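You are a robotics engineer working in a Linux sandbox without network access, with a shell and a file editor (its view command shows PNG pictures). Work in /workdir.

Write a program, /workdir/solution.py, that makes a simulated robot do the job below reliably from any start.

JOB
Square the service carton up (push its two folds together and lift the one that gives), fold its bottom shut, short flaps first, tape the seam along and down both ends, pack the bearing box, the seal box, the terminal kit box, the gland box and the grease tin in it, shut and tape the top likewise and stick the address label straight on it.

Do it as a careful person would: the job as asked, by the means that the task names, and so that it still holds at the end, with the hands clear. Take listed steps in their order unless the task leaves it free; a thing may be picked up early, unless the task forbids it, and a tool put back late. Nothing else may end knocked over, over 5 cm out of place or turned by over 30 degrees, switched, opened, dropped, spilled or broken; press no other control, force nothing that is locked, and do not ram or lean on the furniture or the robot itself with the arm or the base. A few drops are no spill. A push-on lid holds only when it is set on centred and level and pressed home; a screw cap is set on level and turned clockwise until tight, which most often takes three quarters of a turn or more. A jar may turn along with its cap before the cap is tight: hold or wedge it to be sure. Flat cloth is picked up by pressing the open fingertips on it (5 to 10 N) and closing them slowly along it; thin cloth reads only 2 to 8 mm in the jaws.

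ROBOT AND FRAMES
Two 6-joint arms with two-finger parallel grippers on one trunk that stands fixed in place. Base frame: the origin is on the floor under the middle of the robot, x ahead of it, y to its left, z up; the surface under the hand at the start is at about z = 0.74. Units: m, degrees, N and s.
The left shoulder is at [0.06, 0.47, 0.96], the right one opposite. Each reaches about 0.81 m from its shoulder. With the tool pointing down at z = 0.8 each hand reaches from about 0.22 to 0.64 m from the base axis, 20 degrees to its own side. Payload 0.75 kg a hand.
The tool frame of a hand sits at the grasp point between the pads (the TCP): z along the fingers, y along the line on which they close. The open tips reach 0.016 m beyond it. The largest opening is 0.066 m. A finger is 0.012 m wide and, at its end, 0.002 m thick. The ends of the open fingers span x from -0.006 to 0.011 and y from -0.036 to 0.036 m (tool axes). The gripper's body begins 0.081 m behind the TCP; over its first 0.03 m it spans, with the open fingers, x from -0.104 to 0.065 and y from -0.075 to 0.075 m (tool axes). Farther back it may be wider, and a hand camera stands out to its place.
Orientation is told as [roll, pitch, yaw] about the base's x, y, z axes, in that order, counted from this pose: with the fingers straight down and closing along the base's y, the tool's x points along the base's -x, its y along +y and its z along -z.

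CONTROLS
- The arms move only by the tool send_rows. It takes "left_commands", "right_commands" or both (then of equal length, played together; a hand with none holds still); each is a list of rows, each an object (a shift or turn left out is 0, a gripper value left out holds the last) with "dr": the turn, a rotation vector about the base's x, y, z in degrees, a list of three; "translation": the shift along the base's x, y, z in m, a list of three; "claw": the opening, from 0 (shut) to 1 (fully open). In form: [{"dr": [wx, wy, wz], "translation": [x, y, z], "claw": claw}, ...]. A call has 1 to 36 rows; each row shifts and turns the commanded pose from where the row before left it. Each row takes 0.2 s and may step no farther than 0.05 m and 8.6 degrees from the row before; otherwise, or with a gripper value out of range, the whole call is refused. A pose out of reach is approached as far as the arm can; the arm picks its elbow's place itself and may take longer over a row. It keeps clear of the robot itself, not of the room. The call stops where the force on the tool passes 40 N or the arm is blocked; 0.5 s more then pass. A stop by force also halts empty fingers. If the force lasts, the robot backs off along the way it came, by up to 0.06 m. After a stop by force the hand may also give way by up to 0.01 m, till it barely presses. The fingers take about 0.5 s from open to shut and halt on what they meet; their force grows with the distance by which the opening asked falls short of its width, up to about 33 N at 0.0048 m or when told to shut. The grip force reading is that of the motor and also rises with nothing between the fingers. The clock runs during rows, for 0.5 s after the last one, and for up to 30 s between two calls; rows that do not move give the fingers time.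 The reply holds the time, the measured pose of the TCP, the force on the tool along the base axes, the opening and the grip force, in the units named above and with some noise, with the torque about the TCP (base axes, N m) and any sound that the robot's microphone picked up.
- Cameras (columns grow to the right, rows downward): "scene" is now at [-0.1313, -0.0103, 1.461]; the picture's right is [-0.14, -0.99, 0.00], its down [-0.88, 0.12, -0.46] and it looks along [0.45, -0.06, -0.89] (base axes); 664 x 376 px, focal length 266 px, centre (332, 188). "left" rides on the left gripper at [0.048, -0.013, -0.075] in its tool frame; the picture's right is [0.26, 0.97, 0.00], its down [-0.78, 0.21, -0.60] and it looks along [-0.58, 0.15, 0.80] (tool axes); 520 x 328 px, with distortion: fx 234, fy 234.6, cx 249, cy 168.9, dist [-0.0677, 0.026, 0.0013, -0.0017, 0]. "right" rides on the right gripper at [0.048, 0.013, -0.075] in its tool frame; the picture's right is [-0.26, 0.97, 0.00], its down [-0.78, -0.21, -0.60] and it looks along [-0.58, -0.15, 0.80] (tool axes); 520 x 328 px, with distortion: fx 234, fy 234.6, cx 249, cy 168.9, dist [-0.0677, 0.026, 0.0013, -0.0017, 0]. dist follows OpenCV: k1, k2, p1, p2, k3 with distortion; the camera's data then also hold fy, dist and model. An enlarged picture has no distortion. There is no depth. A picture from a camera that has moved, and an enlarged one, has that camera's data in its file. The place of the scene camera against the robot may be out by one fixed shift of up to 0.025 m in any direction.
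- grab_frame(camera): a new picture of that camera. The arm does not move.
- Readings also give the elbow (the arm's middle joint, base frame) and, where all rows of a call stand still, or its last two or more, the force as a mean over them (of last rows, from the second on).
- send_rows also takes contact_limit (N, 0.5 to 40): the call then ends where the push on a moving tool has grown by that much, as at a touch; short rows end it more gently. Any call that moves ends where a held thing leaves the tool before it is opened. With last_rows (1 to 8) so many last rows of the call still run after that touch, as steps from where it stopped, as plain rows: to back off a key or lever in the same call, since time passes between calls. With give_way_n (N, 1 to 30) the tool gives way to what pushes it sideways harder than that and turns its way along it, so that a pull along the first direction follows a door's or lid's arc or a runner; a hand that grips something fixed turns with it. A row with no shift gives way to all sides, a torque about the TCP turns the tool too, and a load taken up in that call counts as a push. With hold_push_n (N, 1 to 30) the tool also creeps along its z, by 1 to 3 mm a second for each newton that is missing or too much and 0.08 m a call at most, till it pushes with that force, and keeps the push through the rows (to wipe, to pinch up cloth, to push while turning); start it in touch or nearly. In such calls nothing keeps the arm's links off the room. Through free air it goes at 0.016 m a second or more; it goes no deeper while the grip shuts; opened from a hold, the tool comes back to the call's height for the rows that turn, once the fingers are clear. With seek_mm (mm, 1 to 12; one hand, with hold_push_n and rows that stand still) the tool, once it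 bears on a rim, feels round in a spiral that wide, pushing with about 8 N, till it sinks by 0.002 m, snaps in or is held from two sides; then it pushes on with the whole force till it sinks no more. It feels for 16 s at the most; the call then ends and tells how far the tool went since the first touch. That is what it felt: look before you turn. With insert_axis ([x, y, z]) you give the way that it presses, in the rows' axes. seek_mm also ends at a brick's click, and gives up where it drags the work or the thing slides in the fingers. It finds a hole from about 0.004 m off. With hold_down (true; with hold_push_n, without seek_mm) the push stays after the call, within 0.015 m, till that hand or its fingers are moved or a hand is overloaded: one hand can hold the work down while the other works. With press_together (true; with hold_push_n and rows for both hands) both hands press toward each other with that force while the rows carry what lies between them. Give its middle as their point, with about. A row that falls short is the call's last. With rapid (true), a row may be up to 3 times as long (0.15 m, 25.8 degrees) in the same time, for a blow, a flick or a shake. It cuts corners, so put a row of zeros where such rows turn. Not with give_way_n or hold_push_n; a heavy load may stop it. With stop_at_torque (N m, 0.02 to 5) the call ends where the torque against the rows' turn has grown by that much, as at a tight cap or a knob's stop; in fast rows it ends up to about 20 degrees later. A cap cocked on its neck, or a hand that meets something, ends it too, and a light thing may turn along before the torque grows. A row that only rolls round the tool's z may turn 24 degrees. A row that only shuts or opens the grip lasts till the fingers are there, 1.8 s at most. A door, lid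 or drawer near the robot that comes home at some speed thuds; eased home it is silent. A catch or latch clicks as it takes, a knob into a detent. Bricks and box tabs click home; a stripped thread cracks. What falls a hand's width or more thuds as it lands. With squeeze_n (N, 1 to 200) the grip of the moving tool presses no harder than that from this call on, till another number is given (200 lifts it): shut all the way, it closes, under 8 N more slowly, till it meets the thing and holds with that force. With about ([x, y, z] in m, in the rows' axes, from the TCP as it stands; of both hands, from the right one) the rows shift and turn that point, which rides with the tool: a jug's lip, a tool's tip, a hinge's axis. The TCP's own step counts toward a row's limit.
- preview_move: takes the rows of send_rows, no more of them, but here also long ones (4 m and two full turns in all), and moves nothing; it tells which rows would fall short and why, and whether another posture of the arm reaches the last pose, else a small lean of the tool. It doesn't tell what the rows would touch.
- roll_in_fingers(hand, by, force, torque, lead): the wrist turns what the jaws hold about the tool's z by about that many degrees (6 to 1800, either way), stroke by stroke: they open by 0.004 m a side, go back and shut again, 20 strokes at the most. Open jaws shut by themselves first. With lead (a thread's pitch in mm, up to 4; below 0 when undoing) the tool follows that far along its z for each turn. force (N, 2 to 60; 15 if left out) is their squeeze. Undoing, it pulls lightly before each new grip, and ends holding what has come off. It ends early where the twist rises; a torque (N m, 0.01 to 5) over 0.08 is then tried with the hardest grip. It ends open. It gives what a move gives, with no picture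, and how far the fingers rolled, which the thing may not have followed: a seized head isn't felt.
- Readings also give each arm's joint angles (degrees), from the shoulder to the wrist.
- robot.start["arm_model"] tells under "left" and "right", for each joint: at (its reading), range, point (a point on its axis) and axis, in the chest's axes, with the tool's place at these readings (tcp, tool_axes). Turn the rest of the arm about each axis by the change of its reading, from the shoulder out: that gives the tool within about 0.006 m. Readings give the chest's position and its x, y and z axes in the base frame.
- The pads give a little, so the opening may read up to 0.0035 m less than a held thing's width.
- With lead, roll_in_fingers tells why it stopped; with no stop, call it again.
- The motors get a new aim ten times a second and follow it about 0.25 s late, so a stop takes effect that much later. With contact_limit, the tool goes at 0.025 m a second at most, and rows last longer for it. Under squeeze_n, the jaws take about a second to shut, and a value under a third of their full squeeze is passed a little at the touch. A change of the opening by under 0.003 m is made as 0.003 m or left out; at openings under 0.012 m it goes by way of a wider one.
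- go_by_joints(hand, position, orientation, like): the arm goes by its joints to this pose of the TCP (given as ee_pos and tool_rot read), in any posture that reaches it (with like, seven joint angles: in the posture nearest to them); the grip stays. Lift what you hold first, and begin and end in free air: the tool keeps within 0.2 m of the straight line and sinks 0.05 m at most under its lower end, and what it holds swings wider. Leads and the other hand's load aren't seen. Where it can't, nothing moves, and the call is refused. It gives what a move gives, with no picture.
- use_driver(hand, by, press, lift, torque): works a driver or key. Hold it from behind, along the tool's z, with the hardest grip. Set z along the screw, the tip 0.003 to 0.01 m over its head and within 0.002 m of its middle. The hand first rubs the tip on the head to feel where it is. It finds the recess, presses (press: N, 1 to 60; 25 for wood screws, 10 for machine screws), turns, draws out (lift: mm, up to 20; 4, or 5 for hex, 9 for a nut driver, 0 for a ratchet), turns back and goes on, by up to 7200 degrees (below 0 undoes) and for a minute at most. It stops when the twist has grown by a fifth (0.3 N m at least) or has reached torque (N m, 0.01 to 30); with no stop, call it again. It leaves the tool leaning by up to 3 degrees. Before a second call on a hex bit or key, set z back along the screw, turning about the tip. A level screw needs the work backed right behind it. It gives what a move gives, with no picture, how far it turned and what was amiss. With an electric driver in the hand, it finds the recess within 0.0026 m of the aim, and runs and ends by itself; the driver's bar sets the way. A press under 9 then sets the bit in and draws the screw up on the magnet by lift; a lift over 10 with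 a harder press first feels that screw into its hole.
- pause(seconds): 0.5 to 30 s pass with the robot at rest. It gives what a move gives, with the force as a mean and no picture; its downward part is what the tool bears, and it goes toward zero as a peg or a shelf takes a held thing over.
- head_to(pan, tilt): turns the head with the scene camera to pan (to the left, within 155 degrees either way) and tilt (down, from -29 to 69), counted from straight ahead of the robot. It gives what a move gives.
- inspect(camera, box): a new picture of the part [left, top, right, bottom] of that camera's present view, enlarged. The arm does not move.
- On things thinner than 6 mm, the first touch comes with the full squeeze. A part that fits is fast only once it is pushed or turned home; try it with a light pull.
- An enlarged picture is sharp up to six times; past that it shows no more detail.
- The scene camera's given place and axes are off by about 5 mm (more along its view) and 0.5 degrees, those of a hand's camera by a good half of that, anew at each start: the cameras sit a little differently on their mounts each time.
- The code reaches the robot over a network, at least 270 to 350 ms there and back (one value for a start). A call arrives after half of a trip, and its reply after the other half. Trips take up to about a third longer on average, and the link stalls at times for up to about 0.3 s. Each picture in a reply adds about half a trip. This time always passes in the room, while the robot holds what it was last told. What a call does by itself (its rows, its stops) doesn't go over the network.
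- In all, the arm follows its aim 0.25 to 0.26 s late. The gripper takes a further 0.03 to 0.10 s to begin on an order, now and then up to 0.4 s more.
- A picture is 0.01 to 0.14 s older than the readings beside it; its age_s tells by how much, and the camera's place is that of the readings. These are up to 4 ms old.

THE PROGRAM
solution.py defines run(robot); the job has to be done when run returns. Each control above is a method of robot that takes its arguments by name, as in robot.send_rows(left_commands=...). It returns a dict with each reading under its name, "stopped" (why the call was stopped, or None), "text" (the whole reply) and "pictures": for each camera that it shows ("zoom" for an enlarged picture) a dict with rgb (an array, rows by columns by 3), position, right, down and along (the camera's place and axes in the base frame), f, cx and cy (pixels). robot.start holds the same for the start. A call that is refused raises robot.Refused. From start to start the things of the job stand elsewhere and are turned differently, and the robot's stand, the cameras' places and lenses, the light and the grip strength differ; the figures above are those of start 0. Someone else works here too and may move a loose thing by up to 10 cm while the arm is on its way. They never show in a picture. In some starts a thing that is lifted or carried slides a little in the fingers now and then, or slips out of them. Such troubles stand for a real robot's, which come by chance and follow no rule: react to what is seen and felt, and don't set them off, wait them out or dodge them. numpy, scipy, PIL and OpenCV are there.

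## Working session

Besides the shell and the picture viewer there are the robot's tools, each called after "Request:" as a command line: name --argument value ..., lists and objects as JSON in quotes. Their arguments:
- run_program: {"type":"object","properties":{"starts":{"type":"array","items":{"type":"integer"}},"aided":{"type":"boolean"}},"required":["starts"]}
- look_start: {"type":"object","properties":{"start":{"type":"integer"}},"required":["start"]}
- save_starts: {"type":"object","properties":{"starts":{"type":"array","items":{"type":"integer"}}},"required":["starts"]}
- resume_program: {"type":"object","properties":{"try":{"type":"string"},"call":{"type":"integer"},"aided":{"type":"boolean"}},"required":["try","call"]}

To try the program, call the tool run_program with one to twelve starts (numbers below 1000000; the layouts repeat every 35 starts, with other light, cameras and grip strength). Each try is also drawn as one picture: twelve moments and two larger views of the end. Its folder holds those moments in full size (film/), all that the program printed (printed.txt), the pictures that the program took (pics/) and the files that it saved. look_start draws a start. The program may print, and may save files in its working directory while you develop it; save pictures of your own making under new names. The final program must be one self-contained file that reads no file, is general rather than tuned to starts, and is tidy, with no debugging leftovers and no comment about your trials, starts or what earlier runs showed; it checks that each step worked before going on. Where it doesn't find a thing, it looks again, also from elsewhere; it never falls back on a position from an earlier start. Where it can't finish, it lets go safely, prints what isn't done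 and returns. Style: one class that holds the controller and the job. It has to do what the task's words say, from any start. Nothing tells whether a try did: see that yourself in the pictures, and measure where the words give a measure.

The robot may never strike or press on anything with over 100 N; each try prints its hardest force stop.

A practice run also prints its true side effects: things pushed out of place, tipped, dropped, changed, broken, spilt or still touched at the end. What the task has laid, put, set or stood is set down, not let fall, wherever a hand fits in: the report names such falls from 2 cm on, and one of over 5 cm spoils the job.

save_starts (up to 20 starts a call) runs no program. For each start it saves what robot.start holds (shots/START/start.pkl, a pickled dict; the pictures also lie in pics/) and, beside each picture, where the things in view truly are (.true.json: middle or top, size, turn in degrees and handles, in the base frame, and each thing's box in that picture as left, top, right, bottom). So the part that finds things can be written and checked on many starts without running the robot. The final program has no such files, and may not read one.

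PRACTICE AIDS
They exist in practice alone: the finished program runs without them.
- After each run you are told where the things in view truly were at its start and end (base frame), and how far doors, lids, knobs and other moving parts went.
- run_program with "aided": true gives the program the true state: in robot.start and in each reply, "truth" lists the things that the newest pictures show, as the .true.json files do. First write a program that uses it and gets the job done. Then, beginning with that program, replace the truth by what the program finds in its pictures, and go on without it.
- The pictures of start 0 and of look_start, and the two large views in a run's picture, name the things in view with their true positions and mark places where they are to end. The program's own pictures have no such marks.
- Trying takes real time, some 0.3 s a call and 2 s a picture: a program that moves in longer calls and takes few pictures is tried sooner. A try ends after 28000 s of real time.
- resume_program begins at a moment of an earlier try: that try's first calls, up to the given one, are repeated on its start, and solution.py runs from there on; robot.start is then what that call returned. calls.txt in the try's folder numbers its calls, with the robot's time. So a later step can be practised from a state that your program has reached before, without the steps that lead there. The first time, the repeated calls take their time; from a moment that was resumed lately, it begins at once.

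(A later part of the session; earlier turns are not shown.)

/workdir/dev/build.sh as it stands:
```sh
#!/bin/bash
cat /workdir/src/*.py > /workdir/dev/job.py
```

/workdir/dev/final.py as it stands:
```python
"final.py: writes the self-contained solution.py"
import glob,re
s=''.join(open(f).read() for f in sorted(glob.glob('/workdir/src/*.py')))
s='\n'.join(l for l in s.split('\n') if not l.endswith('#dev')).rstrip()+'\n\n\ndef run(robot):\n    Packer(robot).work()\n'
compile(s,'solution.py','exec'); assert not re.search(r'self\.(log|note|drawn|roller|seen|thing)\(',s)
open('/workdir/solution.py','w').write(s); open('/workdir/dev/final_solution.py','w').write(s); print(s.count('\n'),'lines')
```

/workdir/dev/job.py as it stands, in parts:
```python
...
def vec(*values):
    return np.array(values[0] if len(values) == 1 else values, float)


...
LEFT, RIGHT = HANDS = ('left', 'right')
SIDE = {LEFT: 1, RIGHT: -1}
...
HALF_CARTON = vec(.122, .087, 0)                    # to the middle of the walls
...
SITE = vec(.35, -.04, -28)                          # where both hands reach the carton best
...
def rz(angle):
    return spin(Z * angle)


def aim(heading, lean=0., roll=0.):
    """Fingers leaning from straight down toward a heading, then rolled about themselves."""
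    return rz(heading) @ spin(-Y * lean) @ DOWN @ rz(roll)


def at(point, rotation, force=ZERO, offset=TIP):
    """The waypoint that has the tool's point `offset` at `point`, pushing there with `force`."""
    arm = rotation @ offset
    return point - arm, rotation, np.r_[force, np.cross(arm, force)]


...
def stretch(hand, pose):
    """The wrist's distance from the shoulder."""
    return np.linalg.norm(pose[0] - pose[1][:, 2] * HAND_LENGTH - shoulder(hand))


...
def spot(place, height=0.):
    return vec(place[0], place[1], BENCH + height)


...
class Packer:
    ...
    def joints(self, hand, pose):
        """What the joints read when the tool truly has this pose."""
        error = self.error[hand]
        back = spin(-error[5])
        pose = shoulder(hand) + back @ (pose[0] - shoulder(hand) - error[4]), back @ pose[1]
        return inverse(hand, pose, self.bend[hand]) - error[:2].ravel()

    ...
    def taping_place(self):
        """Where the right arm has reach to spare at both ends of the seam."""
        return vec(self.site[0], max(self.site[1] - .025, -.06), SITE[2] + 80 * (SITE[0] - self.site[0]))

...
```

```bash
cd /workdir && dev/build.sh && grep -n "def stretch\b" -A6 src/00_head.py; grep -n "def stretch(" -A6 src/00_head.py; grep -n "def strain" -A10 src/*.py; grep -n "def reachable" -A8 src/*.py; grep -n "def aim" -A6 src/00_head.py; grep -h -A2 "STEP 6" runs/11[2-7]*/dbg.txt runs/12*/dbg.txt | grep -c . ; grep -h -B1 "STEP 6" runs/11[2-7]*/dbg.txt runs/12*/dbg.txt | grep carton | cut -d']' -f2 | cut -c9-28 | tr '\n' ';'; sed -n 1,28p dev/dry.py
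```

```text
156:def stretch(hand, pose):
157-    """The wrist's distance from the shoulder."""
158-    return np.linalg.norm(pose[0] - pose[1][:, 2] * HAND_LENGTH - shoulder(hand))
159-
160-
161-def forward(hand, joints):
162-    """The tool's pose, and each joint's axis and pivot."""
156:def stretch(hand, pose):
157-    """The wrist's distance from the shoulder."""
158-    return np.linalg.norm(pose[0] - pose[1][:, 2] * HAND_LENGTH - shoulder(hand))
159-
160-
161-def forward(hand, joints):
162-    """The tool's pose, and each joint's axis and pivot."""
src/10_arms.py:60:    def strain(self, hand, pose, margin=8):
src/10_arms.py-61-        """By how much a pose is too far out, or too near the end of a joint."""
src/10_arms.py-62-        joints = self.joints(hand, pose)
src/10_arms.py-63-        play = np.r_[joints - JOINT_LOW, JOINT_HIGH - joints, joints[4] * self.bend[hand] - 1].min()
src/10_arms.py-64-        return max(0, stretch(hand, pose) - EASY_REACH) + np.nan_to_num(np.maximum(0, margin - play) / 100, nan=1)
src/10_arms.py-65-
src/10_arms.py-66-    def reachable(self, hand, pose, margin=8):
src/10_arms.py-67-        return self.strain(hand, pose, margin) == 0
src/10_arms.py-68-
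src/10_arms.py-69-    def lead(self, hand, waypoint, way):
src/10_arms.py-70-        """The command that holds a waypoint against the arm's sag, its friction, its load and the push asked."""
--
src/30_erect.py:332:        def strain(hand, lean):
src/30_erect.py-333-            leans[hand] = lean
src/30_erect.py-334-            return max(self.strain(hand, holding(hand, *stage), 3) for stage in (approach, (0, 0), (30, .04), (60, .03), (90, 0)))
src/30_erect.py-335-
src/30_erect.py-336-        approach = 0, .03, .07, self.slant
src/30_erect.py-337-        leans = {hand: min(lean - vec(0, 6, 12, 18), key=lambda other: strain(hand, other)) for hand in HANDS}
src/30_erect.py-338-        self.log('leans', leans)  #dev
src/30_erect.py-339-        self.travel(*(holding(hand, *approach) for hand in HANDS), claw=.8)
src/30_erect.py-340-        both((0, 0, .06, self.slant))
src/30_erect.py-341-        self.settle(*HANDS)
src/30_erect.py-342-        both((0, 0, 0, self.slant), speed=.06)
src/10_arms.py:66:    def reachable(self, hand, pose, margin=8):
src/10_arms.py-67-        return self.strain(hand, pose, margin) == 0
src/10_arms.py-68-
src/10_arms.py-69-    def lead(self, hand, waypoint, way):
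src/10_arms.py-70-        """The command that holds a waypoint against the arm's sag, its friction, its load and the push asked."""
src/10_arms.py-71-        joints = self.joints(hand, waypoint)
src/10_arms.py-72-        if not np.all((JOINT_LOW < joints) & (joints < JOINT_HIGH)):
src/10_arms.py-73-            raise Trouble(f'the {hand} arm cannot reach {waypoint[0].round(3)}')
src/10_arms.py-74-        rates = jacobian(hand, joints)
88:def aim(heading, lean=0., roll=0.):
89-    """Fingers leaning from straight down toward a heading, then rolled about themselves."""
90-    return rz(heading) @ spin(-Y * lean) @ DOWN @ rz(roll)
91-
92-
93-def at(point, rotation, force=ZERO, offset=TIP):
94-    """The waypoint that has the tool's point `offset` at `point`, pushing there with `force`."""
123
[362m -16m -89.6 89.;[340m -24m -88.7 89.;[348m -4m -89.1 89.4;[338m -21m -89.8 89.;[411m -23m -90.1 90.;[345m -33m -91.8 89.;[406m -29m -89.1 89.;[338m -36m -89.7 89.;[341m -32m -89.5 90.;[357m -25m -89.8 89.;[361m -25m -89.6 89.;[351m -27m -88.7 89.;[400m -37m -89.8 89.;[356m -26m -90 89.5 ;[414m -29m -89.7 89.;[363m -21m -89.5 89.;[342m -30m -89.6 89.;[344m -28m -89.7 89.;[359m -23m -89.6 89.;[353m -26m -90.4 90.;[359m -26m -90.6 89.;[341m -25m -89.8 89 ;[359m -11m -89.4 90 ;[344m -19m -88.8 89.;[370m -28m -87.4 89.;[402m -21m -88.2 89.;[356m -27m -90.2 89.;[338m -20m -90.5 90 ;[342m -8m -90.2 89.6;[351m -16m -90.3 89.;[351m -19m -89.1 89.;"""dry.py [-s n_synthetic] [-c] [starts]: kinematic dry run of all steps; reach, joint margins and (with -c) clearances."""
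import sys,glob,json,subprocess,pickle,traceback; sys.path.insert(0,'/workdir/dev'); subprocess.run('/workdir/dev/build.sh')
from job import *
import job,synth
np.set_printoptions(precision=3,suppress=True,linewidth=250)
job.fit_print=lambda *a:(np.zeros(6),1); job.project=lambda v,p:p; job.sample=lambda im,p:np.ones(p.shape)*(1,1,-1 if len(p)==7 else 1)
GUNPTS=np.concatenate(GUN.outline+[drum(0,0,.012,(.003,.055))]); HP={k:hand_points(k*.066/5) for k in range(6)}
def poster(pts,place):
    l=(pts-spot(place))@rz(place[2]); b=np.abs(l[:,:2])-(.21,.0965); return np.maximum(np.linalg.norm(np.maximum(b,0),axis=1)+np.minimum(b.max(1),0),(l[:,2]-.135-1.43*l[:,1])/1.745).min()
class Dry(Packer):
    def __init__(s,L,n=0):
        class R: start={h+k:v for h in HANDS for k,v in(('_ee_pos',[.3,.3*SIDE[h],1.05]),('_tool_rot',[0,0,0]))}
        Packer.__init__(s,R); s.L=dict(L); s.n=n; s.stat={}; s.near={}; s.step=''; s.jaws=dict.fromkeys(HANDS,1); s.said=[]; s.item=None; s.check=True
    def log(s,*a,**k):
        if a[0]=='aside': s.said.append(f'{s.step}: aside {a[1]} {a[2][:2]}->{a[3][:2]}')
        if a[0]=="leans" and min(a[1].values())<60: s.said.append(f"leans {a[1]}")
        if a[0]=='drag out': s.said.append(f'{s.step}: drag out {a[1]} {a[2]} by {a[3][:2]} {vec(a[4])} {a[5]:.3f} {a[6]:.3f}'); s.item=[i for i in GOODS[LEFT]+[TIN] if i.name==a[1]][0]; s.dragged=a[1],a[2]+a[3]
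        if a[0]=='drag': s.said.append(f'drag {a[1]} by {a[2]-a[1]}')
        if a[0]=='plan': s.plan='line %.3f slide %.2f '%a[1:3]+' '.join(f'{k[:7]}:{v*1e3:.0f}' for k,v in a[3].items())
        if a[0]=='label grasp' and a[1]<.003 or a[0].startswith('TROUBLE'): s.said.append(str(a))
    def note(s,*a,**k):
        if a and a[0] is not None and isinstance(a[0],str):
            if a[0]=='dragged': s.L[s.dragged[0]]=s.dragged[1]
            if a[0]=='gun slid': s.L['tape gun']=s.L['tape gun']+a[1]; s.said.append(f'gun {a[1][:2]}')
    def none(s,*a,**k): pass
    drawn=roller=seen=measure_gun=measure_held=settle=thing=look=snap=zoom_box=zoom=none
    def roller_push(s,w): s.heard+='rip'; return 7
    def look(s,*a): return {'rgb':0}
```

```bash
cd /workdir && grep -n "^EASY_REACH\|^SITE\|^HAND_LENGTH\|^JOINT_\|^RIM_ON\|^UPPER\|^FORE\|^ARM" src/00_head.py; python3 - <<'E'
import sys; sys.path.insert(0,'/workdir/dev')
from job import *
np.set_printoptions(precision=3,suppress=True,linewidth=200)
class R: start={h+k:v for h in HANDS for k,v in(('_ee_pos',[.3,.3*SIDE[h],1.05]),('_tool_rot',[0,0,0]))}
s=Packer(R)
for c in (vec(.357,-.01,-90),vec(.34,-.025,-90),vec(.41,-.02,-90)):
  for site in (vec(.35,-.03,SITE[2]),):
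    s.site=site if c[0]<.4 else vec(.41,-.04,SITE[2]); s.carton=c; goal=s.taping_place()
    for extra in (0,10,20):
        def holding(share, lift=0.):
            place = s.carton + (goal - s.carton) * share
            return at(spot(place, s.rim + .056 + lift) - rz(place[2]) @ Y * HALF_CARTON[1], aim(place[2], (place[2] - goal[2]) / 4))
        def h2(share,lift=0.):
            place = s.carton + (goal - s.carton) * share
            return at(spot(place, s.rim + .056 + lift) - rz(place[2]) @ Y * HALF_CARTON[1], aim(place[2], (place[2] - goal[2]) / (4-extra/10)))
        print(c,goal,extra,[round(stretch(RIGHT,h2(*a)),3) for a in ((0,.05),(0,0),(.3,0),(.6,0),(1,0),(1,.06))], s.joints(RIGHT,h2(0,.05)), s.joints(RIGHT,h2(1,.06)))
E
awk '$1>=186 && $1<=225' runs/122_start34/calls.txt | tr '\n' ';'
```

```text
31:JOINT_LOW = vec(-175, -104, 2, -175, -105, -175)
32:JOINT_HIGH = vec(175, 70, 178, 175, 126, 175)
34:UPPER_ARM, FOREARM, HAND_LENGTH = vec(.06, 0, .3), .3, .1998
35:EASY_REACH = .565                                   # farther from the shoulder the force reading is unusable
45:ARM_DOUBT = vec([1, .6, .6], [3, 3, 3], [.003] * 3, [.35] * 3, [.004] * 3, [.4, .4, .01])
52:RIM_ON_FLAPS, RIM_ON_BOTTOM = .187, .104            # height of the long flaps' creases
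53:SITE = vec(.35, -.04, -28)                          # where both hands reach the carton best
[  0.357  -0.01  -90.   ] [  0.35   -0.055 -28.   ] 0 [np.float64(0.534), np.float64(0.509), np.float64(0.501), np.float64(0.494), np.float64(0.483), np.float64(0.515)] [ 62.437  18.98   67.815   7.225  79.476 151.972] [53.619 11.9   74.732  0.    93.367 81.619]
[  0.357  -0.01  -90.   ] [  0.35   -0.055 -28.   ] 10 [np.float64(0.517), np.float64(0.492), np.float64(0.492), np.float64(0.491), np.float64(0.483), np.float64(0.515)] [ 61.317  15.404  74.285  10.244  72.27  149.742] [53.619 11.9   74.732  0.    93.367 81.619]
[  0.357  -0.01  -90.   ] [  0.35   -0.055 -28.   ] 20 [np.float64(0.482), np.float64(0.457), np.float64(0.474), np.float64(0.486), np.float64(0.483), np.float64(0.515)] [ 58.953   9.462  85.908  18.112  58.698 143.062] [53.619 11.9   74.732  0.    93.367 81.619]
[  0.34   -0.025 -90.   ] [  0.35   -0.055 -28.   ] 0 [np.float64(0.516), np.float64(0.491), np.float64(0.487), np.float64(0.486), np.float64(0.483), np.float64(0.515)] [ 63.514  14.416  74.565   7.021  77.173 152.785] [53.619 11.9   74.732  0.    93.367 81.619]
[  0.34   -0.025 -90.   ] [  0.35   -0.055 -28.   ] 10 [np.float64(0.499), np.float64(0.473), np.float64(0.478), np.float64(0.483), np.float64(0.483), np.float64(0.515)] [ 62.378  11.05   80.482  10.011  70.268 150.503] [53.619 11.9   74.732  0.    93.367 81.619]
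[  0.34   -0.025 -90.   ] [  0.35   -0.055 -28.   ] 20 [np.float64(0.464), np.float64(0.438), np.float64(0.46), np.float64(0.478), np.float64(0.483), np.float64(0.515)] [ 59.968   5.346  91.378  17.879  57.099 143.702] [53.619 11.9   74.732  0.    93.367 81.619]
[  0.41  -0.02 -90.  ] [  0.41  -0.06 -32.8 ] 0 [np.float64(0.553), np.float64(0.53), np.float64(0.524), np.float64(0.519), np.float64(0.512), np.float64(0.543)] [ 56.457  24.221  59.437   7.882  84.401 146.508] [48.042 19.143 64.145  0.    96.712 80.842]
[  0.41  -0.02 -90.  ] [  0.41  -0.06 -32.8 ] 10 [np.float64(0.538), np.float64(0.514), np.float64(0.516), np.float64(0.517), np.float64(0.512), np.float64(0.543)] [ 55.278  20.717  65.923  10.978  77.723 144.414] [48.042 19.143 64.145  0.    96.712 80.842]
[  0.41  -0.02 -90.  ] [  0.41  -0.06 -32.8 ] 20 [np.float64(0.508), np.float64(0.484), np.float64(0.501), np.float64(0.513), np.float64(0.512), np.float64(0.543)] [ 52.817  14.958  77.311  18.549  65.428 138.392] [48.042 19.143 64.145  0.    96.712 80.842]
186 424.4 s send_rows;187 426.4 s send_rows;188 426.8 s inspect;189 427.2 s grab_frame;190 427.8 s grab_frame;191 435.3 s send_rows;192 436.5 s send_rows;193 438.5 s send_rows;194 440.7 s send_rows;195 445.6 s send_rows;196 446.8 s send_rows;197 448.0 s send_rows;198 449.2 s send_rows;199 451.2 s send_rows;200 453.0 s send_rows;201 454.7 s send_rows;202 456.0 s send_rows;203 457.2 s send_rows;204 458.2 s go_by_joints;205 460.0 s send_rows;206 461.7 s send_rows;207 462.9 s send_rows;208 467.7 s send_rows;209 468.8 s go_by_joints;210 470.0 s send_rows;211 470.5 s inspect;212 471.0 s grab_frame;213 471.4 s grab_frame;214 472.3 s grab_frame;215 472.9 s inspect;216 473.4 s grab_frame;217 473.8 s grab_frame;218 479.3 s send_rows;219 480.6 s send_rows;220 482.6 s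 send_rows;221 484.7 s send_rows;222 487.1 s send_rows;223 488.3 s send_rows;224 489.5 s send_rows;225 490.8 s send_rows;
```

```bash
cd /workdir && python3 dev/final.py && python3 -m py_compile solution.py && grep -nE "#dev|\.log\(|\.note\(|self\.seen|self\.drawn|open\(" solution.py; wc -l solution.py; cp solution.py dev/final_v3.py; python3 -m pyflakes solution.py 2>&1 | head; timeout 500 python3 dev/dry.py -q 33 0 2>&1 | tail -12 | cut -c1-200
```

```text
2058 lines
2058 solution.py
python3.13: No module named pyflakes
tape_seam               right  stretch 0.528 (33) margin 33 q-2 (33)
tape_seam               left   stretch 0.546 (0) margin 28 q-5 (0)
tape_seamT              right  stretch 0.509 (33) margin 21 q-5 (0)
tape_seamT              left   stretch 0.526 (0) margin 13 q-5 (33)
```

Request:
run_program --starts '[103,130,118,119,127]'

```text
start 103: the program ran to its end; ended at 1968 s after 943 calls; force stops 0; side effects: none; picture: runs/127_start103/film.png
truly, at the start (base frame, m): service carton middle [0.411, 0.134, 0.742], turned -90.0 degrees; bearing box middle [0.284, 0.513, 0.757], turned 11.0 degrees; service carton inside top [0.367, 0.134, 0.828], turned -90.0 degrees; seal box middle [0.303, 0.311, 0.752], turned 13.0 degrees; terminal kit box middle [0.433, 0.379, 0.758], turned 60.0 degrees; gland box middle [0.398, 0.476, 0.756], turned 77.0 degrees; grease tin middle [0.258, -0.205, 0.758], turned -100.0 degrees; address label middle [0.56, 0.36, 0.815], turned -111.0 degrees; service carton back bottom flap middle [0.317, -0.036, 0.752], turned to 0.0 degrees (shut 90.0, open 0.0); service carton front bottom flap middle [0.317, 0.134, 0.742], turned to 0.0 degrees (shut 90.0, open 0.0); service carton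 back wall middle [0.411, -0.036, 0.752], turned to 178.0 degrees (shut 90.0, open 0.0); service carton left bottom flap middle [0.321, 0.169, 0.749], turned to 0.0 degrees (shut 90.0, open 0.0); service carton left wall middle [0.411, 0.169, 0.749], turned to 2.0 degrees (shut 90.0, open 0.0); service carton back top flap middle [0.505, -0.036, 0.752], turned to 0.0 degrees (shut 90.0, open 0.0); service carton front top flap middle [0.505, 0.134, 0.742], turned to 0.0 degrees (shut 90.0, open 0.0); service carton left top flap middle [0.501, 0.169, 0.749], turned to 0.0 degrees (shut 90.0, open 0.0)
truly, at the end (base frame, m): service carton middle [0.305, -0.132, 0.792], turned 152.0 degrees; address label middle [0.326, -0.094, 0.845], turned -118.0 degrees; service carton front top flap middle [0.325, -0.094, 0.843], turned to 90.2 degrees (shut 90.0, open 0.0); service carton left top flap middle [0.419, -0.092, 0.839], turned to 89.9 degrees (shut 90.0, open 0.0); service carton right top flap middle [0.278, -0.021, 0.839], turned to 89.9 degrees (shut 90.0, open 0.0); service carton back top flap middle [0.372, -0.02, 0.843], turned to 89.9 degrees (shut 90.0, open 0.0); service carton left wall middle [0.456, -0.114, 0.792], turned to 92.1 degrees (shut 90.0, open 0.0); red tape gun middle [0.453, -0.244, 0.769], turned 17.0 degrees; service carton back wall middle [0.392, 0.018, 0.792], turned to 87.9 degrees (shut 90.0, open 0.0); service carton right wall middle [0.241, 0.0, 0.792], turned to 92.1 degrees (shut 90.0, open 0.0); parcel tape roll middle [0.4, -0.515, 0.764], turned -90.0 degrees
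truly, parts that move: service carton back bottom flap turns from 90 (shut) to 0 (open) degrees: 0 at the start, 0 to 90.3 on the way, 90 at the end; service carton front bottom flap turns from 90 (shut) to 0 (open) degrees: 0 at the start, -0.3 to 90.3 on the way, 90 at the end; service carton back wall turns from 90 (shut) to 0 (open) degrees: 178 at the start, 45 to 178 on the way, 87.9 at the end; service carton left bottom flap turns from 90 (shut) to 0 (open) degrees: 0 at the start, -39.1 to 151.5 on the way, 89.7 at the end; service carton left wall turns from 90 (shut) to 0 (open) degrees: 2 at the start, 2 to 135 on the way, 92.1 at the end; service carton back top flap turns from 90 (shut) to 0 (open) degrees: 0 at the start, -28.4 to 90.3 on the way, 89.9 at the end; service carton front top flap turns from 90 (shut) to 0 (open) degrees: 0 at the start, -73.4 to 90.3 on the way, 90.2 at the end; service carton left top flap turns from 90 (shut) to 0 (open) degrees: 0 at the start, 0 to 131.6 on the way, 89.9 at the end
The carton is packed, taped and labelled.

start 130: the program ran to its end; ended at 558 s after 276 calls; force stops 1, the hardest at 40 N; side effects: none; picture: runs/127_start130/film.png
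truly, at the start (base frame, m): bearing box middle [0.378, 0.214, 0.757], turned -71.0 degrees; service carton inside top [0.274, 0.007, 0.828], turned -73.0 degrees; seal box middle [0.271, 0.331, 0.752], turned -99.0 degrees; terminal kit box middle [0.552, 0.015, 0.758], turned -1.0 degrees; gland box middle [0.451, 0.312, 0.756], turned -72.0 degrees; grease tin middle [0.261, -0.359, 0.758], turned -73.0 degrees; address label middle [0.555, 0.29, 0.815], turned -75.0 degrees; service carton left top flap middle [0.392, 0.08, 0.749], turned to 0.0 degrees (shut 90.0, open 0.0); service carton left wall middle [0.306, 0.053, 0.749], turned to 2.0 degrees (shut 90.0, open 0.0); service carton front top flap middle [0.406, 0.048, 0.742], turned to 0.0 degrees (shut 90.0, open 0.0); label feeder middle [0.58, 0.296, 0.777], turned -75.0 degrees; service carton back bottom flap middle [0.277, -0.17, 0.752], turned to 0.0 degrees (shut 90.0, open 0.0); service carton front bottom flap middle [0.227, -0.008, 0.742], turned to 0.0 degrees (shut 90.0, open 0.0); service carton back wall middle [0.367, -0.142, 0.752], turned to 178.0 degrees (shut 90.0, open 0.0); service carton left bottom flap middle [0.22, 0.027, 0.749], turned to 0.0 degrees (shut 90.0, open 0.0); service carton back top flap middle [0.456, -0.115, 0.752], turned to 0.0 degrees (shut 90.0, open 0.0)
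truly, at the end (base frame, m): service carton middle [0.31, -0.14, 0.876], turned -29.0 degrees; bearing box middle [0.378, 0.214, 0.757], turned -71.0 degrees; service carton inside top [0.352, -0.064, 0.921], turned -29.0 degrees; seal box middle [0.271, 0.331, 0.752], turned -99.0 degrees; terminal kit box middle [0.552, 0.015, 0.758], turned -1.0 degrees; gland box middle [0.451, 0.312, 0.756], turned -72.0 degrees; grease tin middle [0.261, -0.359, 0.758], turned -73.0 degrees; address label middle [0.555, 0.29, 0.815], turned -75.0 degrees; service carton front bottom flap middle [0.31, -0.14, 0.97], turned to -0.4 degrees (shut 90.0, open 0.0); service carton right bottom flap middle [0.423, -0.102, 0.921], turned to 92.4 degrees (shut 90.0, open 0.0); service carton left bottom flap middle [0.284, -0.028, 0.921], turned to 92.3 degrees (shut 90.0, open 0.0); service carton back bottom flap middle [0.397, 0.01, 0.97], turned to 0.2 degrees (shut 90.0, open 0.0); service carton right wall middle [0.461, -0.123, 0.876], turned to 88.6 degrees (shut 90.0, open 0.0); service carton front top flap middle [0.311, -0.139, 0.783], turned to 1.2 degrees (shut 90.0, open 0.0); service carton left wall middle [0.247, -0.006, 0.876], turned to 88.6 degrees (shut 90.0, open 0.0); service carton back wall middle [0.397, 0.01, 0.876], turned to 91.4 degrees (shut 90.0, open 0.0)
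truly, parts that move: service carton left top flap turns from 90 (shut) to 0 (open) degrees: 0 at the start, 0 to 0 on the way, 0 at the end; service carton left wall turns from 90 (shut) to 0 (open) degrees: 2 at the start, 2 to 135 on the way, 88.6 at the end; service carton front top flap turns from 90 (shut) to 0 (open) degrees: 0 at the start, 0 to 1.2 on the way, 1.2 at the end; service carton back bottom flap turns from 90 (shut) to 0 (open) degrees: 0 at the start, 0 to 0.2 on the way, 0.2 at the end; service carton front bottom flap turns from 90 (shut) to 0 (open) degrees: 0 at the start, -0.4 to 0.2 on the way, -0.4 at the end; service carton back wall turns from 90 (shut) to 0 (open) degrees: 178 at the start, 45 to 178 on the way, 91.4 at the end; service carton left bottom flap turns from 90 (shut) to 0 (open) degrees: 0 at the start, -41.9 to 151.5 on the way, 92.3 at the end; service carton back top flap turns from 90 (shut) to 0 (open) degrees: 0 at the start, 0 to 0 on the way, 0 at the end
Trying to turn it lengthwise: a move was cut short (out of reach).
Trying to turn it lengthwise: the carton is not seen as it should be.
Trying to turn it lengthwise: the carton is not seen as it should be.
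Trying to turn it lengthwise: the carton is not seen as it should be.
Not done: turn it lengthwise; fold the long bottom flaps; tape the bottom; lay the carton on its end; stand it on its bottom; open it; pack the bearing box; pack the seal box; pack the terminal kit box; pack the gland box; pack the grease tin; bend the front flap up again; fold the short top flaps; turn the carton back; fold the long top flaps; tape the top; stick the label on

start 118: the program ran to its end; ended at 1943 s after 931 calls; force stops 0; side effects: none; picture: runs/127_start118/film.png
truly, at the start (base frame, m): service carton middle [0.406, -0.011, 0.742], turned -78.0 degrees; bearing box middle [0.357, 0.166, 0.757], turned 163.0 degrees; service carton inside top [0.362, -0.02, 0.828], turned -78.0 degrees; seal box middle [0.318, 0.335, 0.752], turned 91.0 degrees; terminal kit box middle [0.446, 0.247, 0.758], turned 101.0 degrees; gland box middle [0.438, 0.326, 0.756], turned -89.0 degrees; grease tin middle [0.313, -0.384, 0.758], turned -86.0 degrees; address label middle [0.607, 0.253, 0.815], turned -70.0 degrees; service carton front bottom flap middle [0.314, -0.031, 0.742], turned to 0.0 degrees (shut 90.0, open 0.0); service carton back bottom flap middle [0.35, -0.197, 0.752], turned to 0.0 degrees (shut 90.0, open 0.0); service carton left bottom flap middle [0.31, 0.004, 0.749], turned to 0.0 degrees (shut 90.0, open 0.0); parcel tape roll middle [0.49, 0.465, 0.764], turned -90.0 degrees; service carton back wall middle [0.442, -0.177, 0.752], turned to 178.0 degrees (shut 90.0, open 0.0); service carton left wall middle [0.398, 0.024, 0.749], turned to 2.0 degrees (shut 90.0, open 0.0); label feeder middle [0.632, 0.262, 0.777], turned -70.0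 degrees; service carton front top flap middle [0.497, 0.009, 0.742], turned to 0.0 degrees (shut 90.0, open 0.0)
truly, at the end (base frame, m): service carton middle [0.309, -0.135, 0.792], turned 154.0 degrees; address label middle [0.328, -0.094, 0.845], turned -116.0 degrees; service carton front top flap middle [0.327, -0.096, 0.843], turned to 90.2 degrees (shut 90.0, open 0.0); service carton left top flap middle [0.419, -0.091, 0.839], turned to 90.0 degrees (shut 90.0, open 0.0); service carton right top flap middle [0.276, -0.024, 0.839], turned to 90.0 degrees (shut 90.0, open 0.0); service carton back top flap middle [0.368, -0.019, 0.843], turned to 89.9 degrees (shut 90.0, open 0.0); service carton left wall middle [0.457, -0.11, 0.792], turned to 91.0 degrees (shut 90.0, open 0.0); service carton right wall middle [0.238, -0.005, 0.792], turned to 91.0 degrees (shut 90.0, open 0.0); service carton back wall middle [0.386, 0.02, 0.792], turned to 89.0 degrees (shut 90.0, open 0.0); red tape gun middle [0.493, -0.412, 0.769], turned 3.0 degrees
truly, parts that move: service carton front bottom flap turns from 90 (shut) to 0 (open) degrees: 0 at the start, -0.2 to 90.3 on the way, 90 at the end; service carton back bottom flap turns from 90 (shut) to 0 (open) degrees: 0 at the start, 0 to 90.3 on the way, 90 at the end; service carton left bottom flap turns from 90 (shut) to 0 (open) degrees: 0 at the start, -40.2 to 151.7 on the way, 89.7 at the end; service carton back wall turns from 90 (shut) to 0 (open) degrees: 178 at the start, 45 to 178 on the way, 89 at the end; service carton left wall turns from 90 (shut) to 0 (open) degrees: 2 at the start, 2 to 135 on the way, 91 at the end; service carton front top flap turns from 90 (shut) to 0 (open) degrees: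 0 at the start, -71.8 to 90.3 on the way, 90.2 at the end; service carton left top flap turns from 90 (shut) to 0 (open) degrees: 0 at the start, 0 to 131.6 on the way, 90 at the end; service carton back top flap turns from 90 (shut) to 0 (open) degrees: 0 at the start, -28.3 to 90.3 on the way, 89.9 at the end
The carton is packed, taped and labelled.

start 119: the program ran to its end; ended at 2095 s after 968 calls; force stops 0; side effects: none; picture: runs/127_start119/film.png
truly, at the start (base frame, m): bearing box middle [0.413, 0.163, 0.757], turned 69.0 degrees; service carton inside top [0.445, -0.065, 0.828], turned -90.0 degrees; seal box middle [0.393, 0.3, 0.752], turned 41.0 degrees; terminal kit box middle [0.5, 0.28, 0.758], turned -106.0 degrees; gland box middle [0.605, 0.297, 0.756], turned -28.0 degrees; grease tin middle [0.37, -0.42, 0.758], turned -90.0 degrees; address label middle [0.64, 0.18, 0.815], turned -90.0 degrees; service carton front bottom flap middle [0.396, -0.065, 0.742], turned to 0.0 degrees (shut 90.0, open 0.0); service carton left bottom flap middle [0.4, -0.03, 0.749], turned to 0.0 degrees (shut 90.0, open 0.0); service carton back bottom flap middle [0.396, -0.235, 0.752], turned to 0.0 degrees (shut 90.0, open 0.0); service carton left wall middle [0.49, -0.03, 0.749], turned to 2.0 degrees (shut 90.0, open 0.0); service carton back wall middle [0.49, -0.235, 0.752], turned to 178.0 degrees (shut 90.0, open 0.0); service carton left top flap middle [0.58, -0.03, 0.749], turned to 0.0 degrees (shut 90.0, open 0.0); service carton front top flap middle [0.584, -0.065, 0.742], turned to 0.0 degrees (shut 90.0, open 0.0); service carton back top flap middle [0.584, -0.235, 0.752], turned to 0.0 degrees (shut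 90.0, open 0.0)
truly, at the end (base frame, m): service carton middle [0.331, -0.118, 0.792], turned 153.0 degrees; address label middle [0.354, -0.081, 0.845], turned -118.0 degrees; service carton front top flap middle [0.351, -0.08, 0.843], turned to 90.2 degrees (shut 90.0, open 0.0); service carton left top flap middle [0.444, -0.077, 0.839], turned to 90.0 degrees (shut 90.0, open 0.0); service carton right top flap middle [0.303, -0.008, 0.839], turned to 90.0 degrees (shut 90.0, open 0.0); service carton back top flap middle [0.396, -0.005, 0.843], turned to 89.9 degrees (shut 90.0, open 0.0); service carton left wall middle [0.482, -0.099, 0.792], turned to 92.1 degrees (shut 90.0, open 0.0); service carton right wall middle [0.265, 0.014, 0.792], turned to 92.1 degrees (shut 90.0, open 0.0); service carton front bottom flap middle [0.351, -0.08, 0.742], turned to 90.0 degrees (shut 90.0, open 0.0); service carton back wall middle [0.416, 0.033, 0.792], turned to 87.9 degrees (shut 90.0, open 0.0)
truly, parts that move: service carton front bottom flap turns from 90 (shut) to 0 (open) degrees: 0 at the start, -0.3 to 90.3 on the way, 90 at the end; service carton left bottom flap turns from 90 (shut) to 0 (open) degrees: 0 at the start, -40.5 to 151.7 on the way, 89.7 at the end; service carton back bottom flap turns from 90 (shut) to 0 (open) degrees: 0 at the start, 0 to 90.4 on the way, 89.9 at the end; service carton left wall turns from 90 (shut) to 0 (open) degrees: 2 at the start, 2 to 135 on the way, 92.1 at the end; service carton back wall turns from 90 (shut) to 0 (open) degrees: 178 at the start, 45 to 178 on the way, 87.9 at the end; service carton left top flap turns from 90 (shut) to 0 (open) degrees: 0 at the start, -0.2 to 131.7 on the way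, 90 at the end; service carton front top flap turns from 90 (shut) to 0 (open) degrees: 0 at the start, -73.2 to 90.3 on the way, 90.2 at the end; service carton back top flap turns from 90 (shut) to 0 (open) degrees: 0 at the start, -29.9 to 90.3 on the way, 89.9 at the end
The carton is packed, taped and labelled.

start 127: the program ran to its end; ended at 1965 s after 893 calls; force stops 0; side effects: none; picture: runs/127_start127/film.png
truly, at the start (base frame, m): bearing box middle [0.329, 0.31, 0.757], turned -56.0 degrees; service carton inside top [0.424, 0.16, 0.828], turned -101.0 degrees; seal box middle [0.328, 0.411, 0.752], turned 161.0 degrees; terminal kit box middle [0.432, 0.358, 0.758], turned -9.0 degrees; gland box middle [0.436, 0.493, 0.756], turned -68.0 degrees; grease tin middle [0.307, -0.217, 0.758], turned -65.0 degrees; address label middle [0.612, 0.404, 0.815], turned -78.0 degrees; service carton back bottom flap middle [0.344, 0.002, 0.752], turned to 0.0 degrees (shut 90.0, open 0.0); service carton front bottom flap middle [0.376, 0.169, 0.742], turned to 0.0 degrees (shut 90.0, open 0.0); service carton back wall middle [0.436, -0.016, 0.752], turned to 178.0 degrees (shut 90.0, open 0.0); service carton left bottom flap middle [0.386, 0.203, 0.749], turned to 0.0 degrees (shut 90.0, open 0.0); service carton left wall middle [0.475, 0.186, 0.749], turned to 2.0 degrees (shut 90.0, open 0.0); service carton back top flap middle [0.528, -0.033, 0.752], turned to 0.0 degrees (shut 90.0, open 0.0); service carton front top flap middle [0.56, 0.134, 0.742], turned to 0.0 degrees (shut 90.0, open 0.0); service carton left top flap middle [0.563, 0.169, 0.749], turned to 0.0 degrees (shut 90.0, open 0.0); parcel tape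 roll middle [0.49, 0.615, 0.764], turned -90.0 degrees
truly, at the end (base frame, m): service carton middle [0.314, -0.12, 0.792], turned 152.0 degrees; address label middle [0.335, -0.08, 0.845], turned -118.0 degrees; service carton front top flap middle [0.334, -0.082, 0.843], turned to 90.3 degrees (shut 90.0, open 0.0); service carton left top flap middle [0.426, -0.079, 0.839], turned to 90.0 degrees (shut 90.0, open 0.0); service carton right top flap middle [0.285, -0.008, 0.839], turned to 90.0 degrees (shut 90.0, open 0.0); service carton back top flap middle [0.377, -0.006, 0.843], turned to 89.9 degrees (shut 90.0, open 0.0); service carton left wall middle [0.464, -0.1, 0.792], turned to 90.9 degrees (shut 90.0, open 0.0); service carton back wall middle [0.397, 0.033, 0.792], turned to 89.1 degrees (shut 90.0, open 0.0); service carton right wall middle [0.247, 0.013, 0.792], turned to 90.9 degrees (shut 90.0, open 0.0); red tape gun middle [0.514, -0.286, 0.769], turned 37.0 degrees
truly, parts that move: service carton back bottom flap turns from 90 (shut) to 0 (open) degrees: 0 at the start, -1 to 90.4 on the way, 90 at the end; service carton front bottom flap turns from 90 (shut) to 0 (open) degrees: 0 at the start, -1.5 to 90.4 on the way, 90 at the end; service carton back wall turns from 90 (shut) to 0 (open) degrees: 178 at the start, 45 to 178 on the way, 89.1 at the end; service carton left bottom flap turns from 90 (shut) to 0 (open) degrees: 0 at the start, -41.2 to 151.5 on the way, 89.7 at the end; service carton left wall turns from 90 (shut) to 0 (open) degrees: 2 at the start, 2 to 135 on the way, 90.9 at the end; service carton back top flap turns from 90 (shut) to 0 (open) degrees: 0 at the start, -28.7 to 90.3 on the way, 89.9 at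 the end; service carton front top flap turns from 90 (shut) to 0 (open) degrees: 0 at the start, -72.8 to 90.3 on the way, 90.3 at the end; service carton left top flap turns from 90 (shut) to 0 (open) degrees: 0 at the start, 0 to 131.6 on the way, 90 at the end
The carton is packed, taped and labelled.
```

```bash
cd /workdir; cat runs/127_start130/printed.txt | cut -c1-200; awk '$1>=170' runs/127_start130/calls.txt | tr '\n' ';' | cut -c1-3500; ls runs/127_start130 runs/127_start130/film; ls runs/127_start130/pics | tail -60 | grep png | tr '\n' ' '; grep -n "def grip" -A10 src/10_arms.py; sed -n 76,102p src/10_arms.py
```

```text
Trying to turn it lengthwise: a move was cut short (out of reach).
Trying to turn it lengthwise: the carton is not seen as it should be.
Trying to turn it lengthwise: the carton is not seen as it should be.
Trying to turn it lengthwise: the carton is not seen as it should be.
Not done: turn it lengthwise; fold the long bottom flaps; tape the bottom; lay the carton on its end; stand it on its bottom; open it; pack the bearing box; pack the seal box; pack the terminal kit bo
170 396.5 s grab_frame;171 397.0 s grab_frame;172 399.7 s send_rows;173 401.1 s send_rows;174 402.3 s send_rows;175 403.6 s send_rows;176 405.2 s send_rows;177 406.8 s send_rows;178 408.2 s send_rows;179 409.6 s send_rows;180 411.0 s send_rows;181 412.4 s send_rows;182 413.9 s send_rows;183 415.1 s send_rows;184 416.5 s send_rows;185 417.9 s send_rows;186 419.1 s send_rows;187 420.5 s send_rows;188 421.8 s send_rows;189 423.0 s send_rows;190 424.5 s send_rows;191 425.9 s send_rows;192 427.2 s send_rows;193 428.6 s send_rows;194 429.8 s send_rows;195 431.0 s send_rows;196 451.8 s pause;197 453.2 s send_rows;198 454.6 s send_rows;199 456.1 s send_rows;200 457.4 s send_rows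;201 459.1 s send_rows;202 461.2 s send_rows;203 461.5 s inspect;204 461.9 s grab_frame;205 462.4 s grab_frame;206 470.2 s send_rows;207 471.4 s send_rows;208 472.6 s send_rows;209 474.7 s send_rows;210 476.7 s send_rows;211 481.5 s send_rows;212 482.7 s send_rows;213 483.9 s send_rows;214 485.2 s send_rows;215 486.8 s send_rows;216 488.6 s send_rows;217 490.3 s send_rows;218 491.5 s send_rows;219 492.7 s send_rows;220 493.8 s go_by_joints;221 495.6 s send_rows;222 497.2 s send_rows;223 498.4 s send_rows;224 503.3 s send_rows;225 504.3 s go_by_joints;226 505.6 s send_rows;227 505.9 s inspect;228 506.3 s grab_frame;229 506.7 s grab_frame;230 507.6 s grab_frame;231 508.2 s inspect;232 508.7 s grab_frame;233 509.2 s grab_frame;234 510.1 s grab_frame;235 512.2 s send_rows;236 513.8 s send_rows;237 515.0 s send_rows;238 516.2 s send_rows;239 518.1 s send_rows;240 519.7 s send_rows;241 520.9 s send_rows;242 522.1 s send_rows;243 523.3 s send_rows;244 523.6 s inspect;245 524.1 s grab_frame;246 524.5 s grab_frame;247 525.5 s grab_frame;248 526.1 s inspect;249 526.6 s grab_frame;250 527.0 s grab_frame;251 527.9 s grab_frame;252 530.0 s send_rows;253 531.6 s send_rows;254 532.8 s send_rows;255 534.0 s send_rows;256 535.9 s send_rows;257 537.5 s send_rows;258 538.7 s send_rows;259 539.9 s send_rows;260 541.2 s send_rows;261 541.5 s inspect;262 542.0 s grab_frame;263 542.4 s grab_frame;264 543.3 s grab_frame;265 543.9 s inspect;266 544.4 s grab_frame;267 544.8 s grab_frame;268 545.8 s grab_frame;269 547.9 s send_rows;270 549.5 s send_rows;271 550.8 s send_rows;272 552.0 s send_rows;273 553.8 s send_rows;274 555.4 s send_rows;275 556.6 s send_rows;276 557.8 s send_rows;
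runs/127_start130:
calls.txt
film
film.png
pics
printed.txt
solution.py

runs/127_start130/film:
00_0s.png
01_19s.png
02_70s.png
03_102s.png
04_135s.png
05_184s.png
06_259s.png
07_323s.png
08_360s.png
09_452s.png
10_528s.png
11_558s.png
200_zoom.png 201_left.png 202_right.png 237_zoom.png 238_left.png 239_right.png 263_zoom.png 264_left.png 265_right.png 266_scene.png 267_zoom.png 268_left.png 269_right.png 270_scene.png 280_zoom.png 281_left.png 282_right.png 283_scene.png 284_zoom.png 285_left.png 286_right.png 287_scene.png 297_zoom.png 298_left.png 299_right.png 300_scene.png 301_zoom.png 302_left.png 303_right.png 304_scene.png 132:    def grip(self, claw, *hands, **options):
133-        self.move(**{hand: self.goal[hand] for hand in hands}, claw=claw, rest=4, **options)
134-
135-    def travel(self, left=None, right=None, **options):
136-        """Goes through free air by the joints, sinking no lower than at either end."""
137-        routes = {}
138-        ends = {hand: end for hand, end in zip(HANDS, (left, right)) if end is not None}
139-        spans = {hand: (self.joints(hand, self.goal[hand]), self.joints(hand, end)) for hand, end in ends.items()}
140-        widest = np.max([np.abs(last - first) for first, last in spans.values()])
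141-        if np.isnan(widest):
142-            raise Trouble('a pose is out of reach')
        sag = vec(0, -.15 - 2.2 * lever[1], .45, -2.6 * lever[3], -1.2 * lever[4], 0)
        friction = vec(.15, .1 + 1.15 * abs(lever[1]), .32, .18, .22, .1)
        weight, centre = self.load[hand]
        wrench = waypoint[2] + at(ZERO, waypoint[1], Z * weight, centre)[2]
        return forward(hand, joints - sag + friction * way + np.degrees(wrench @ rates / STIFFNESS) + self.trim[hand])[:2]

    def move(self, left=None, right=None, speed=.15, turning=35, rows=1, rest=1, claw=None, sliding=1., **options):
        """Takes each hand through its waypoint or list of waypoints, in step with the other."""
        routes = {hand: route if isinstance(route, list) else [route]
                  for hand, route in zip(HANDS, (left, right)) if route is not None}
        ticks = [{hand: (self.goal[hand], self.last_way[hand]) for hand in routes}]
        for leg in range(max(map(len, routes.values()))):
            ends = {hand: (ticks[-1][hand][0], route[min(leg, len(route) - 1)]) for hand, route in routes.items()}
            count = max(rows, *(steps_between(*pair, speed * .2, turning * .2) for pair in ends.values()))
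            for share in np.arange(1, count + 1) / count:
                before, after = ticks[-1], {}
                for hand, pair in ends.items():
                    waypoint = blend(*pair, share)
                    turned = self.joints(hand, waypoint) - self.joints(hand, before[hand][0])
                    way = np.clip(before[hand][1] + turned / .04, -1, 1)
                    after[hand] = waypoint, way, self.lead(hand, waypoint, way * sliding)
                ticks.append(after)
        self.send(ticks[1:] + ticks[-1:] * rest, claw if isinstance(claw, dict) else dict.fromkeys(routes, claw), options)

    def send(self, ticks, claws, options, stops=0):
        """Plays the ticks' commands. The joints' friction can pass for a blow, most of all far out, so after a stop
        the rest is tried slowly."""
```

View /workdir/runs/127_start130/film.png

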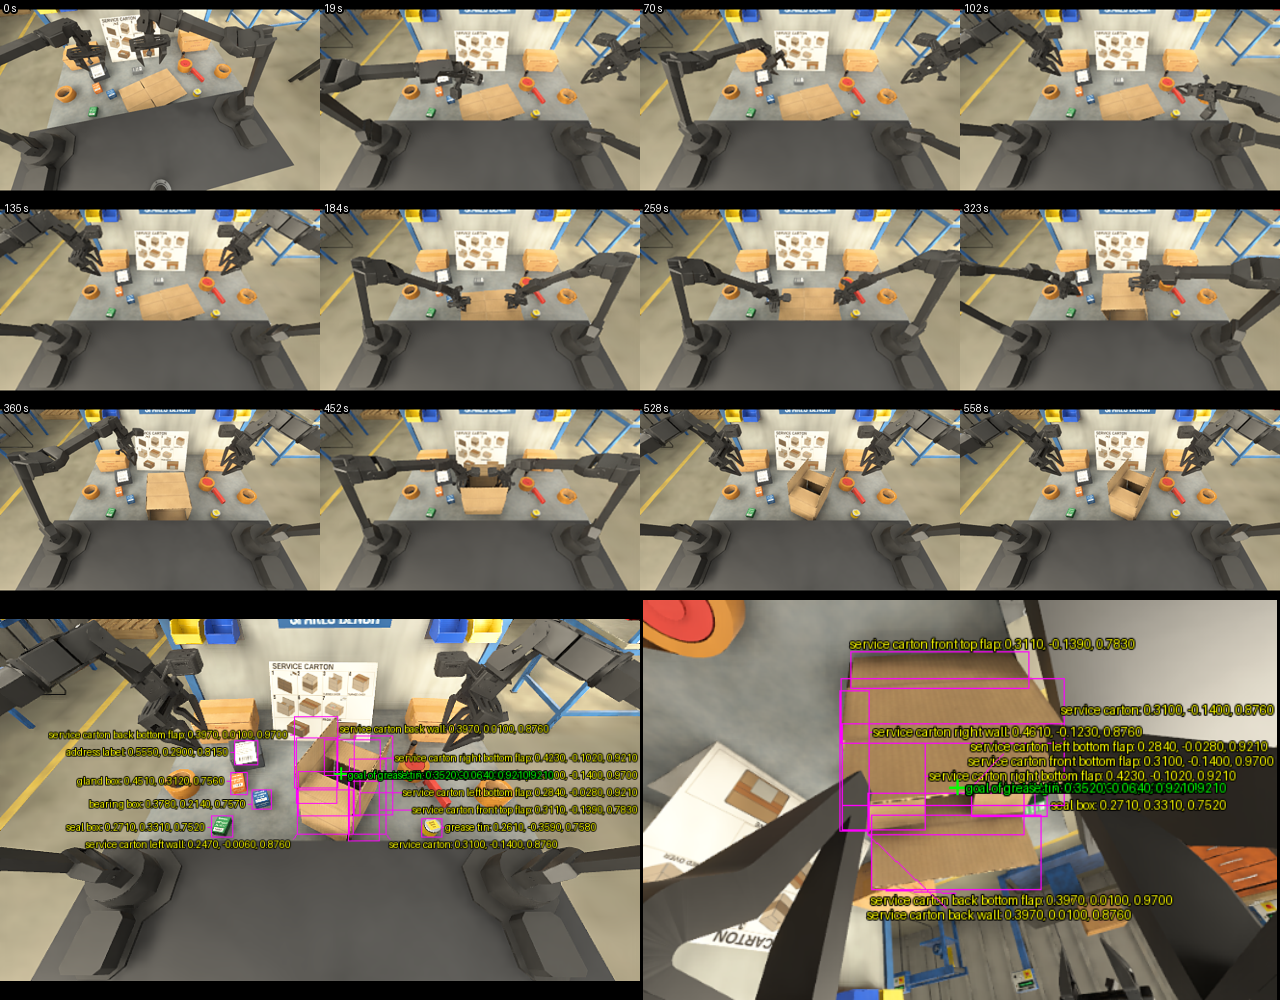

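```bash
cd /workdir && cat > solution.py <<'E'
def run(robot):
    print(robot.start['stopped']); print(robot.start['text'][:1500])
E
```

```text
(no output)
```

Request:
resume_program --try "127_start130" --call 215

```text
start 130: the program ran to its end; ended at 487 s after 0 calls; force stops 1, the hardest at 40 N; side effects: none; picture: runs/128_start130/film.png
truly, at the start (base frame, m): bearing box middle [0.378, 0.214, 0.757], turned -71.0 degrees; service carton inside top [0.274, 0.007, 0.828], turned -73.0 degrees; seal box middle [0.271, 0.331, 0.752], turned -99.0 degrees; terminal kit box middle [0.552, 0.015, 0.758], turned -1.0 degrees; gland box middle [0.451, 0.312, 0.756], turned -72.0 degrees; grease tin middle [0.261, -0.359, 0.758], turned -73.0 degrees; address label middle [0.555, 0.29, 0.815], turned -75.0 degrees; service carton left top flap middle [0.392, 0.08, 0.749], turned to 0.0 degrees (shut 90.0, open 0.0); service carton left wall middle [0.306, 0.053, 0.749], turned to 2.0 degrees (shut 90.0, open 0.0); service carton front top flap middle [0.406, 0.048, 0.742], turned to 0.0 degrees (shut 90.0, open 0.0); label feeder middle [0.58, 0.296, 0.777], turned -75.0 degrees; service carton back bottom flap middle [0.277, -0.17, 0.752], turned to 0.0 degrees (shut 90.0, open 0.0); service carton front bottom flap middle [0.227, -0.008, 0.742], turned to 0.0 degrees (shut 90.0, open 0.0); service carton back wall middle [0.367, -0.142, 0.752], turned to 178.0 degrees (shut 90.0, open 0.0); service carton left bottom flap middle [0.22, 0.027, 0.749], turned to 0.0 degrees (shut 90.0, open 0.0); service carton back top flap middle [0.456, -0.115, 0.752], turned to 0.0 degrees (shut 90.0, open 0.0)
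truly, at the end (base frame, m): service carton middle [0.31, -0.14, 0.876], turned -29.0 degrees; bearing box middle [0.378, 0.214, 0.757], turned -71.0 degrees; service carton inside top [0.352, -0.064, 0.921], turned -29.0 degrees; seal box middle [0.271, 0.331, 0.752], turned -99.0 degrees; terminal kit box middle [0.552, 0.015, 0.758], turned -1.0 degrees; gland box middle [0.451, 0.312, 0.756], turned -72.0 degrees; grease tin middle [0.261, -0.359, 0.758], turned -73.0 degrees; address label middle [0.555, 0.29, 0.815], turned -75.0 degrees; service carton front bottom flap middle [0.31, -0.14, 0.97], turned to -0.4 degrees (shut 90.0, open 0.0); service carton right bottom flap middle [0.423, -0.102, 0.921], turned to 92.4 degrees (shut 90.0, open 0.0); service carton left bottom flap middle [0.284, -0.028, 0.921], turned to 92.3 degrees (shut 90.0, open 0.0); service carton back bottom flap middle [0.397, 0.01, 0.97], turned to 0.2 degrees (shut 90.0, open 0.0); service carton right wall middle [0.461, -0.123, 0.876], turned to 88.6 degrees (shut 90.0, open 0.0); service carton left wall middle [0.247, -0.006, 0.876], turned to 88.6 degrees (shut 90.0, open 0.0); service carton back wall middle [0.397, 0.01, 0.876], turned to 91.4 degrees (shut 90.0, open 0.0); service carton front top flap middle [0.311, -0.139, 0.783], turned to 1.2 degrees (shut 90.0, open 0.0)
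truly, parts that move: service carton left top flap turns from 90 (shut) to 0 (open) degrees: 0 at the start, 0 to 0 on the way, 0 at the end; service carton left wall turns from 90 (shut) to 0 (open) degrees: 2 at the start, 2 to 135 on the way, 88.6 at the end; service carton front top flap turns from 90 (shut) to 0 (open) degrees: 0 at the start, -1.3 to 2.7 on the way, 1.2 at the end; service carton back bottom flap turns from 90 (shut) to 0 (open) degrees: 0 at the start, 0 to 0.2 on the way, 0.2 at the end; service carton front bottom flap turns from 90 (shut) to 0 (open) degrees: 0 at the start, -0.4 to 0.2 on the way, -0.4 at the end; service carton back wall turns from 90 (shut) to 0 (open) degrees: 178 at the start, 45 to 178 on the way, 91.4 at the end; service carton left bottom flap turns from 90 (shut) to 0 (open) degrees: 0 at the start, -41.9 to 151.5 on the way, 92.3 at the end; service carton back top flap turns from 90 (shut) to 0 (open) degrees: 0 at the start, -1.3 to 3.5 on the way, 0.2 at the end
None
t: 486.8
left_ee_pos: [0.2847, 0.2553, 1.1245]
left_tool_rot: [-7.0, -27.0, -80.1]
left_ft_force: [2.8, -2.9, 1.3]
left_mean force: [2.94, -1.46, 1.41]
left_moment: [0.05, 0.03, 0.0]
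left_opening: 0.0659
left_gripper_force: 0.0
left_joint angles: [27.6, -17.7, 0.0, 100.6, 25.6, 86.2, -53.4]
left_elbow: [0.029, 0.4861, 1.264]
right_ee_pos: [0.3157, -0.1436, 1.0009]
right_tool_rot: [-0.1, -1.6, -29.2]
right_ft_force: [0.5, 0.2, -0.8]
right_mean force: [0.14, 0.68, 0.45]
right_moment: [-0.05, -0.08, 0.0]
right_opening: 0.0394
right_gripper_force: 0.1
right_joint angles: [52.7, 11.3, 0.0, 86.7, -1.6, 81.9, 82.1]
right_elbow: [0.1311, -0.3768, 1.2419]
right hand out of reach, approached as far as the arm can: row 1 (row 1: the arm can't take that pose from this posture; short by 0.0 m and 3.0 degrees)
right joints allow a turn about the tool's z of: [90.0, -250.0]
chest position: [0.0001, -0.0, 0.9599]
chest axes: [[1.0, 0.0, 0.0], [0.0, 1.0, 0.0], [0.0, 0.0, 1.0]]
head pan, tilt: [-0.1, 54.9]
stops so far: 1, the hardest at 40 N
```

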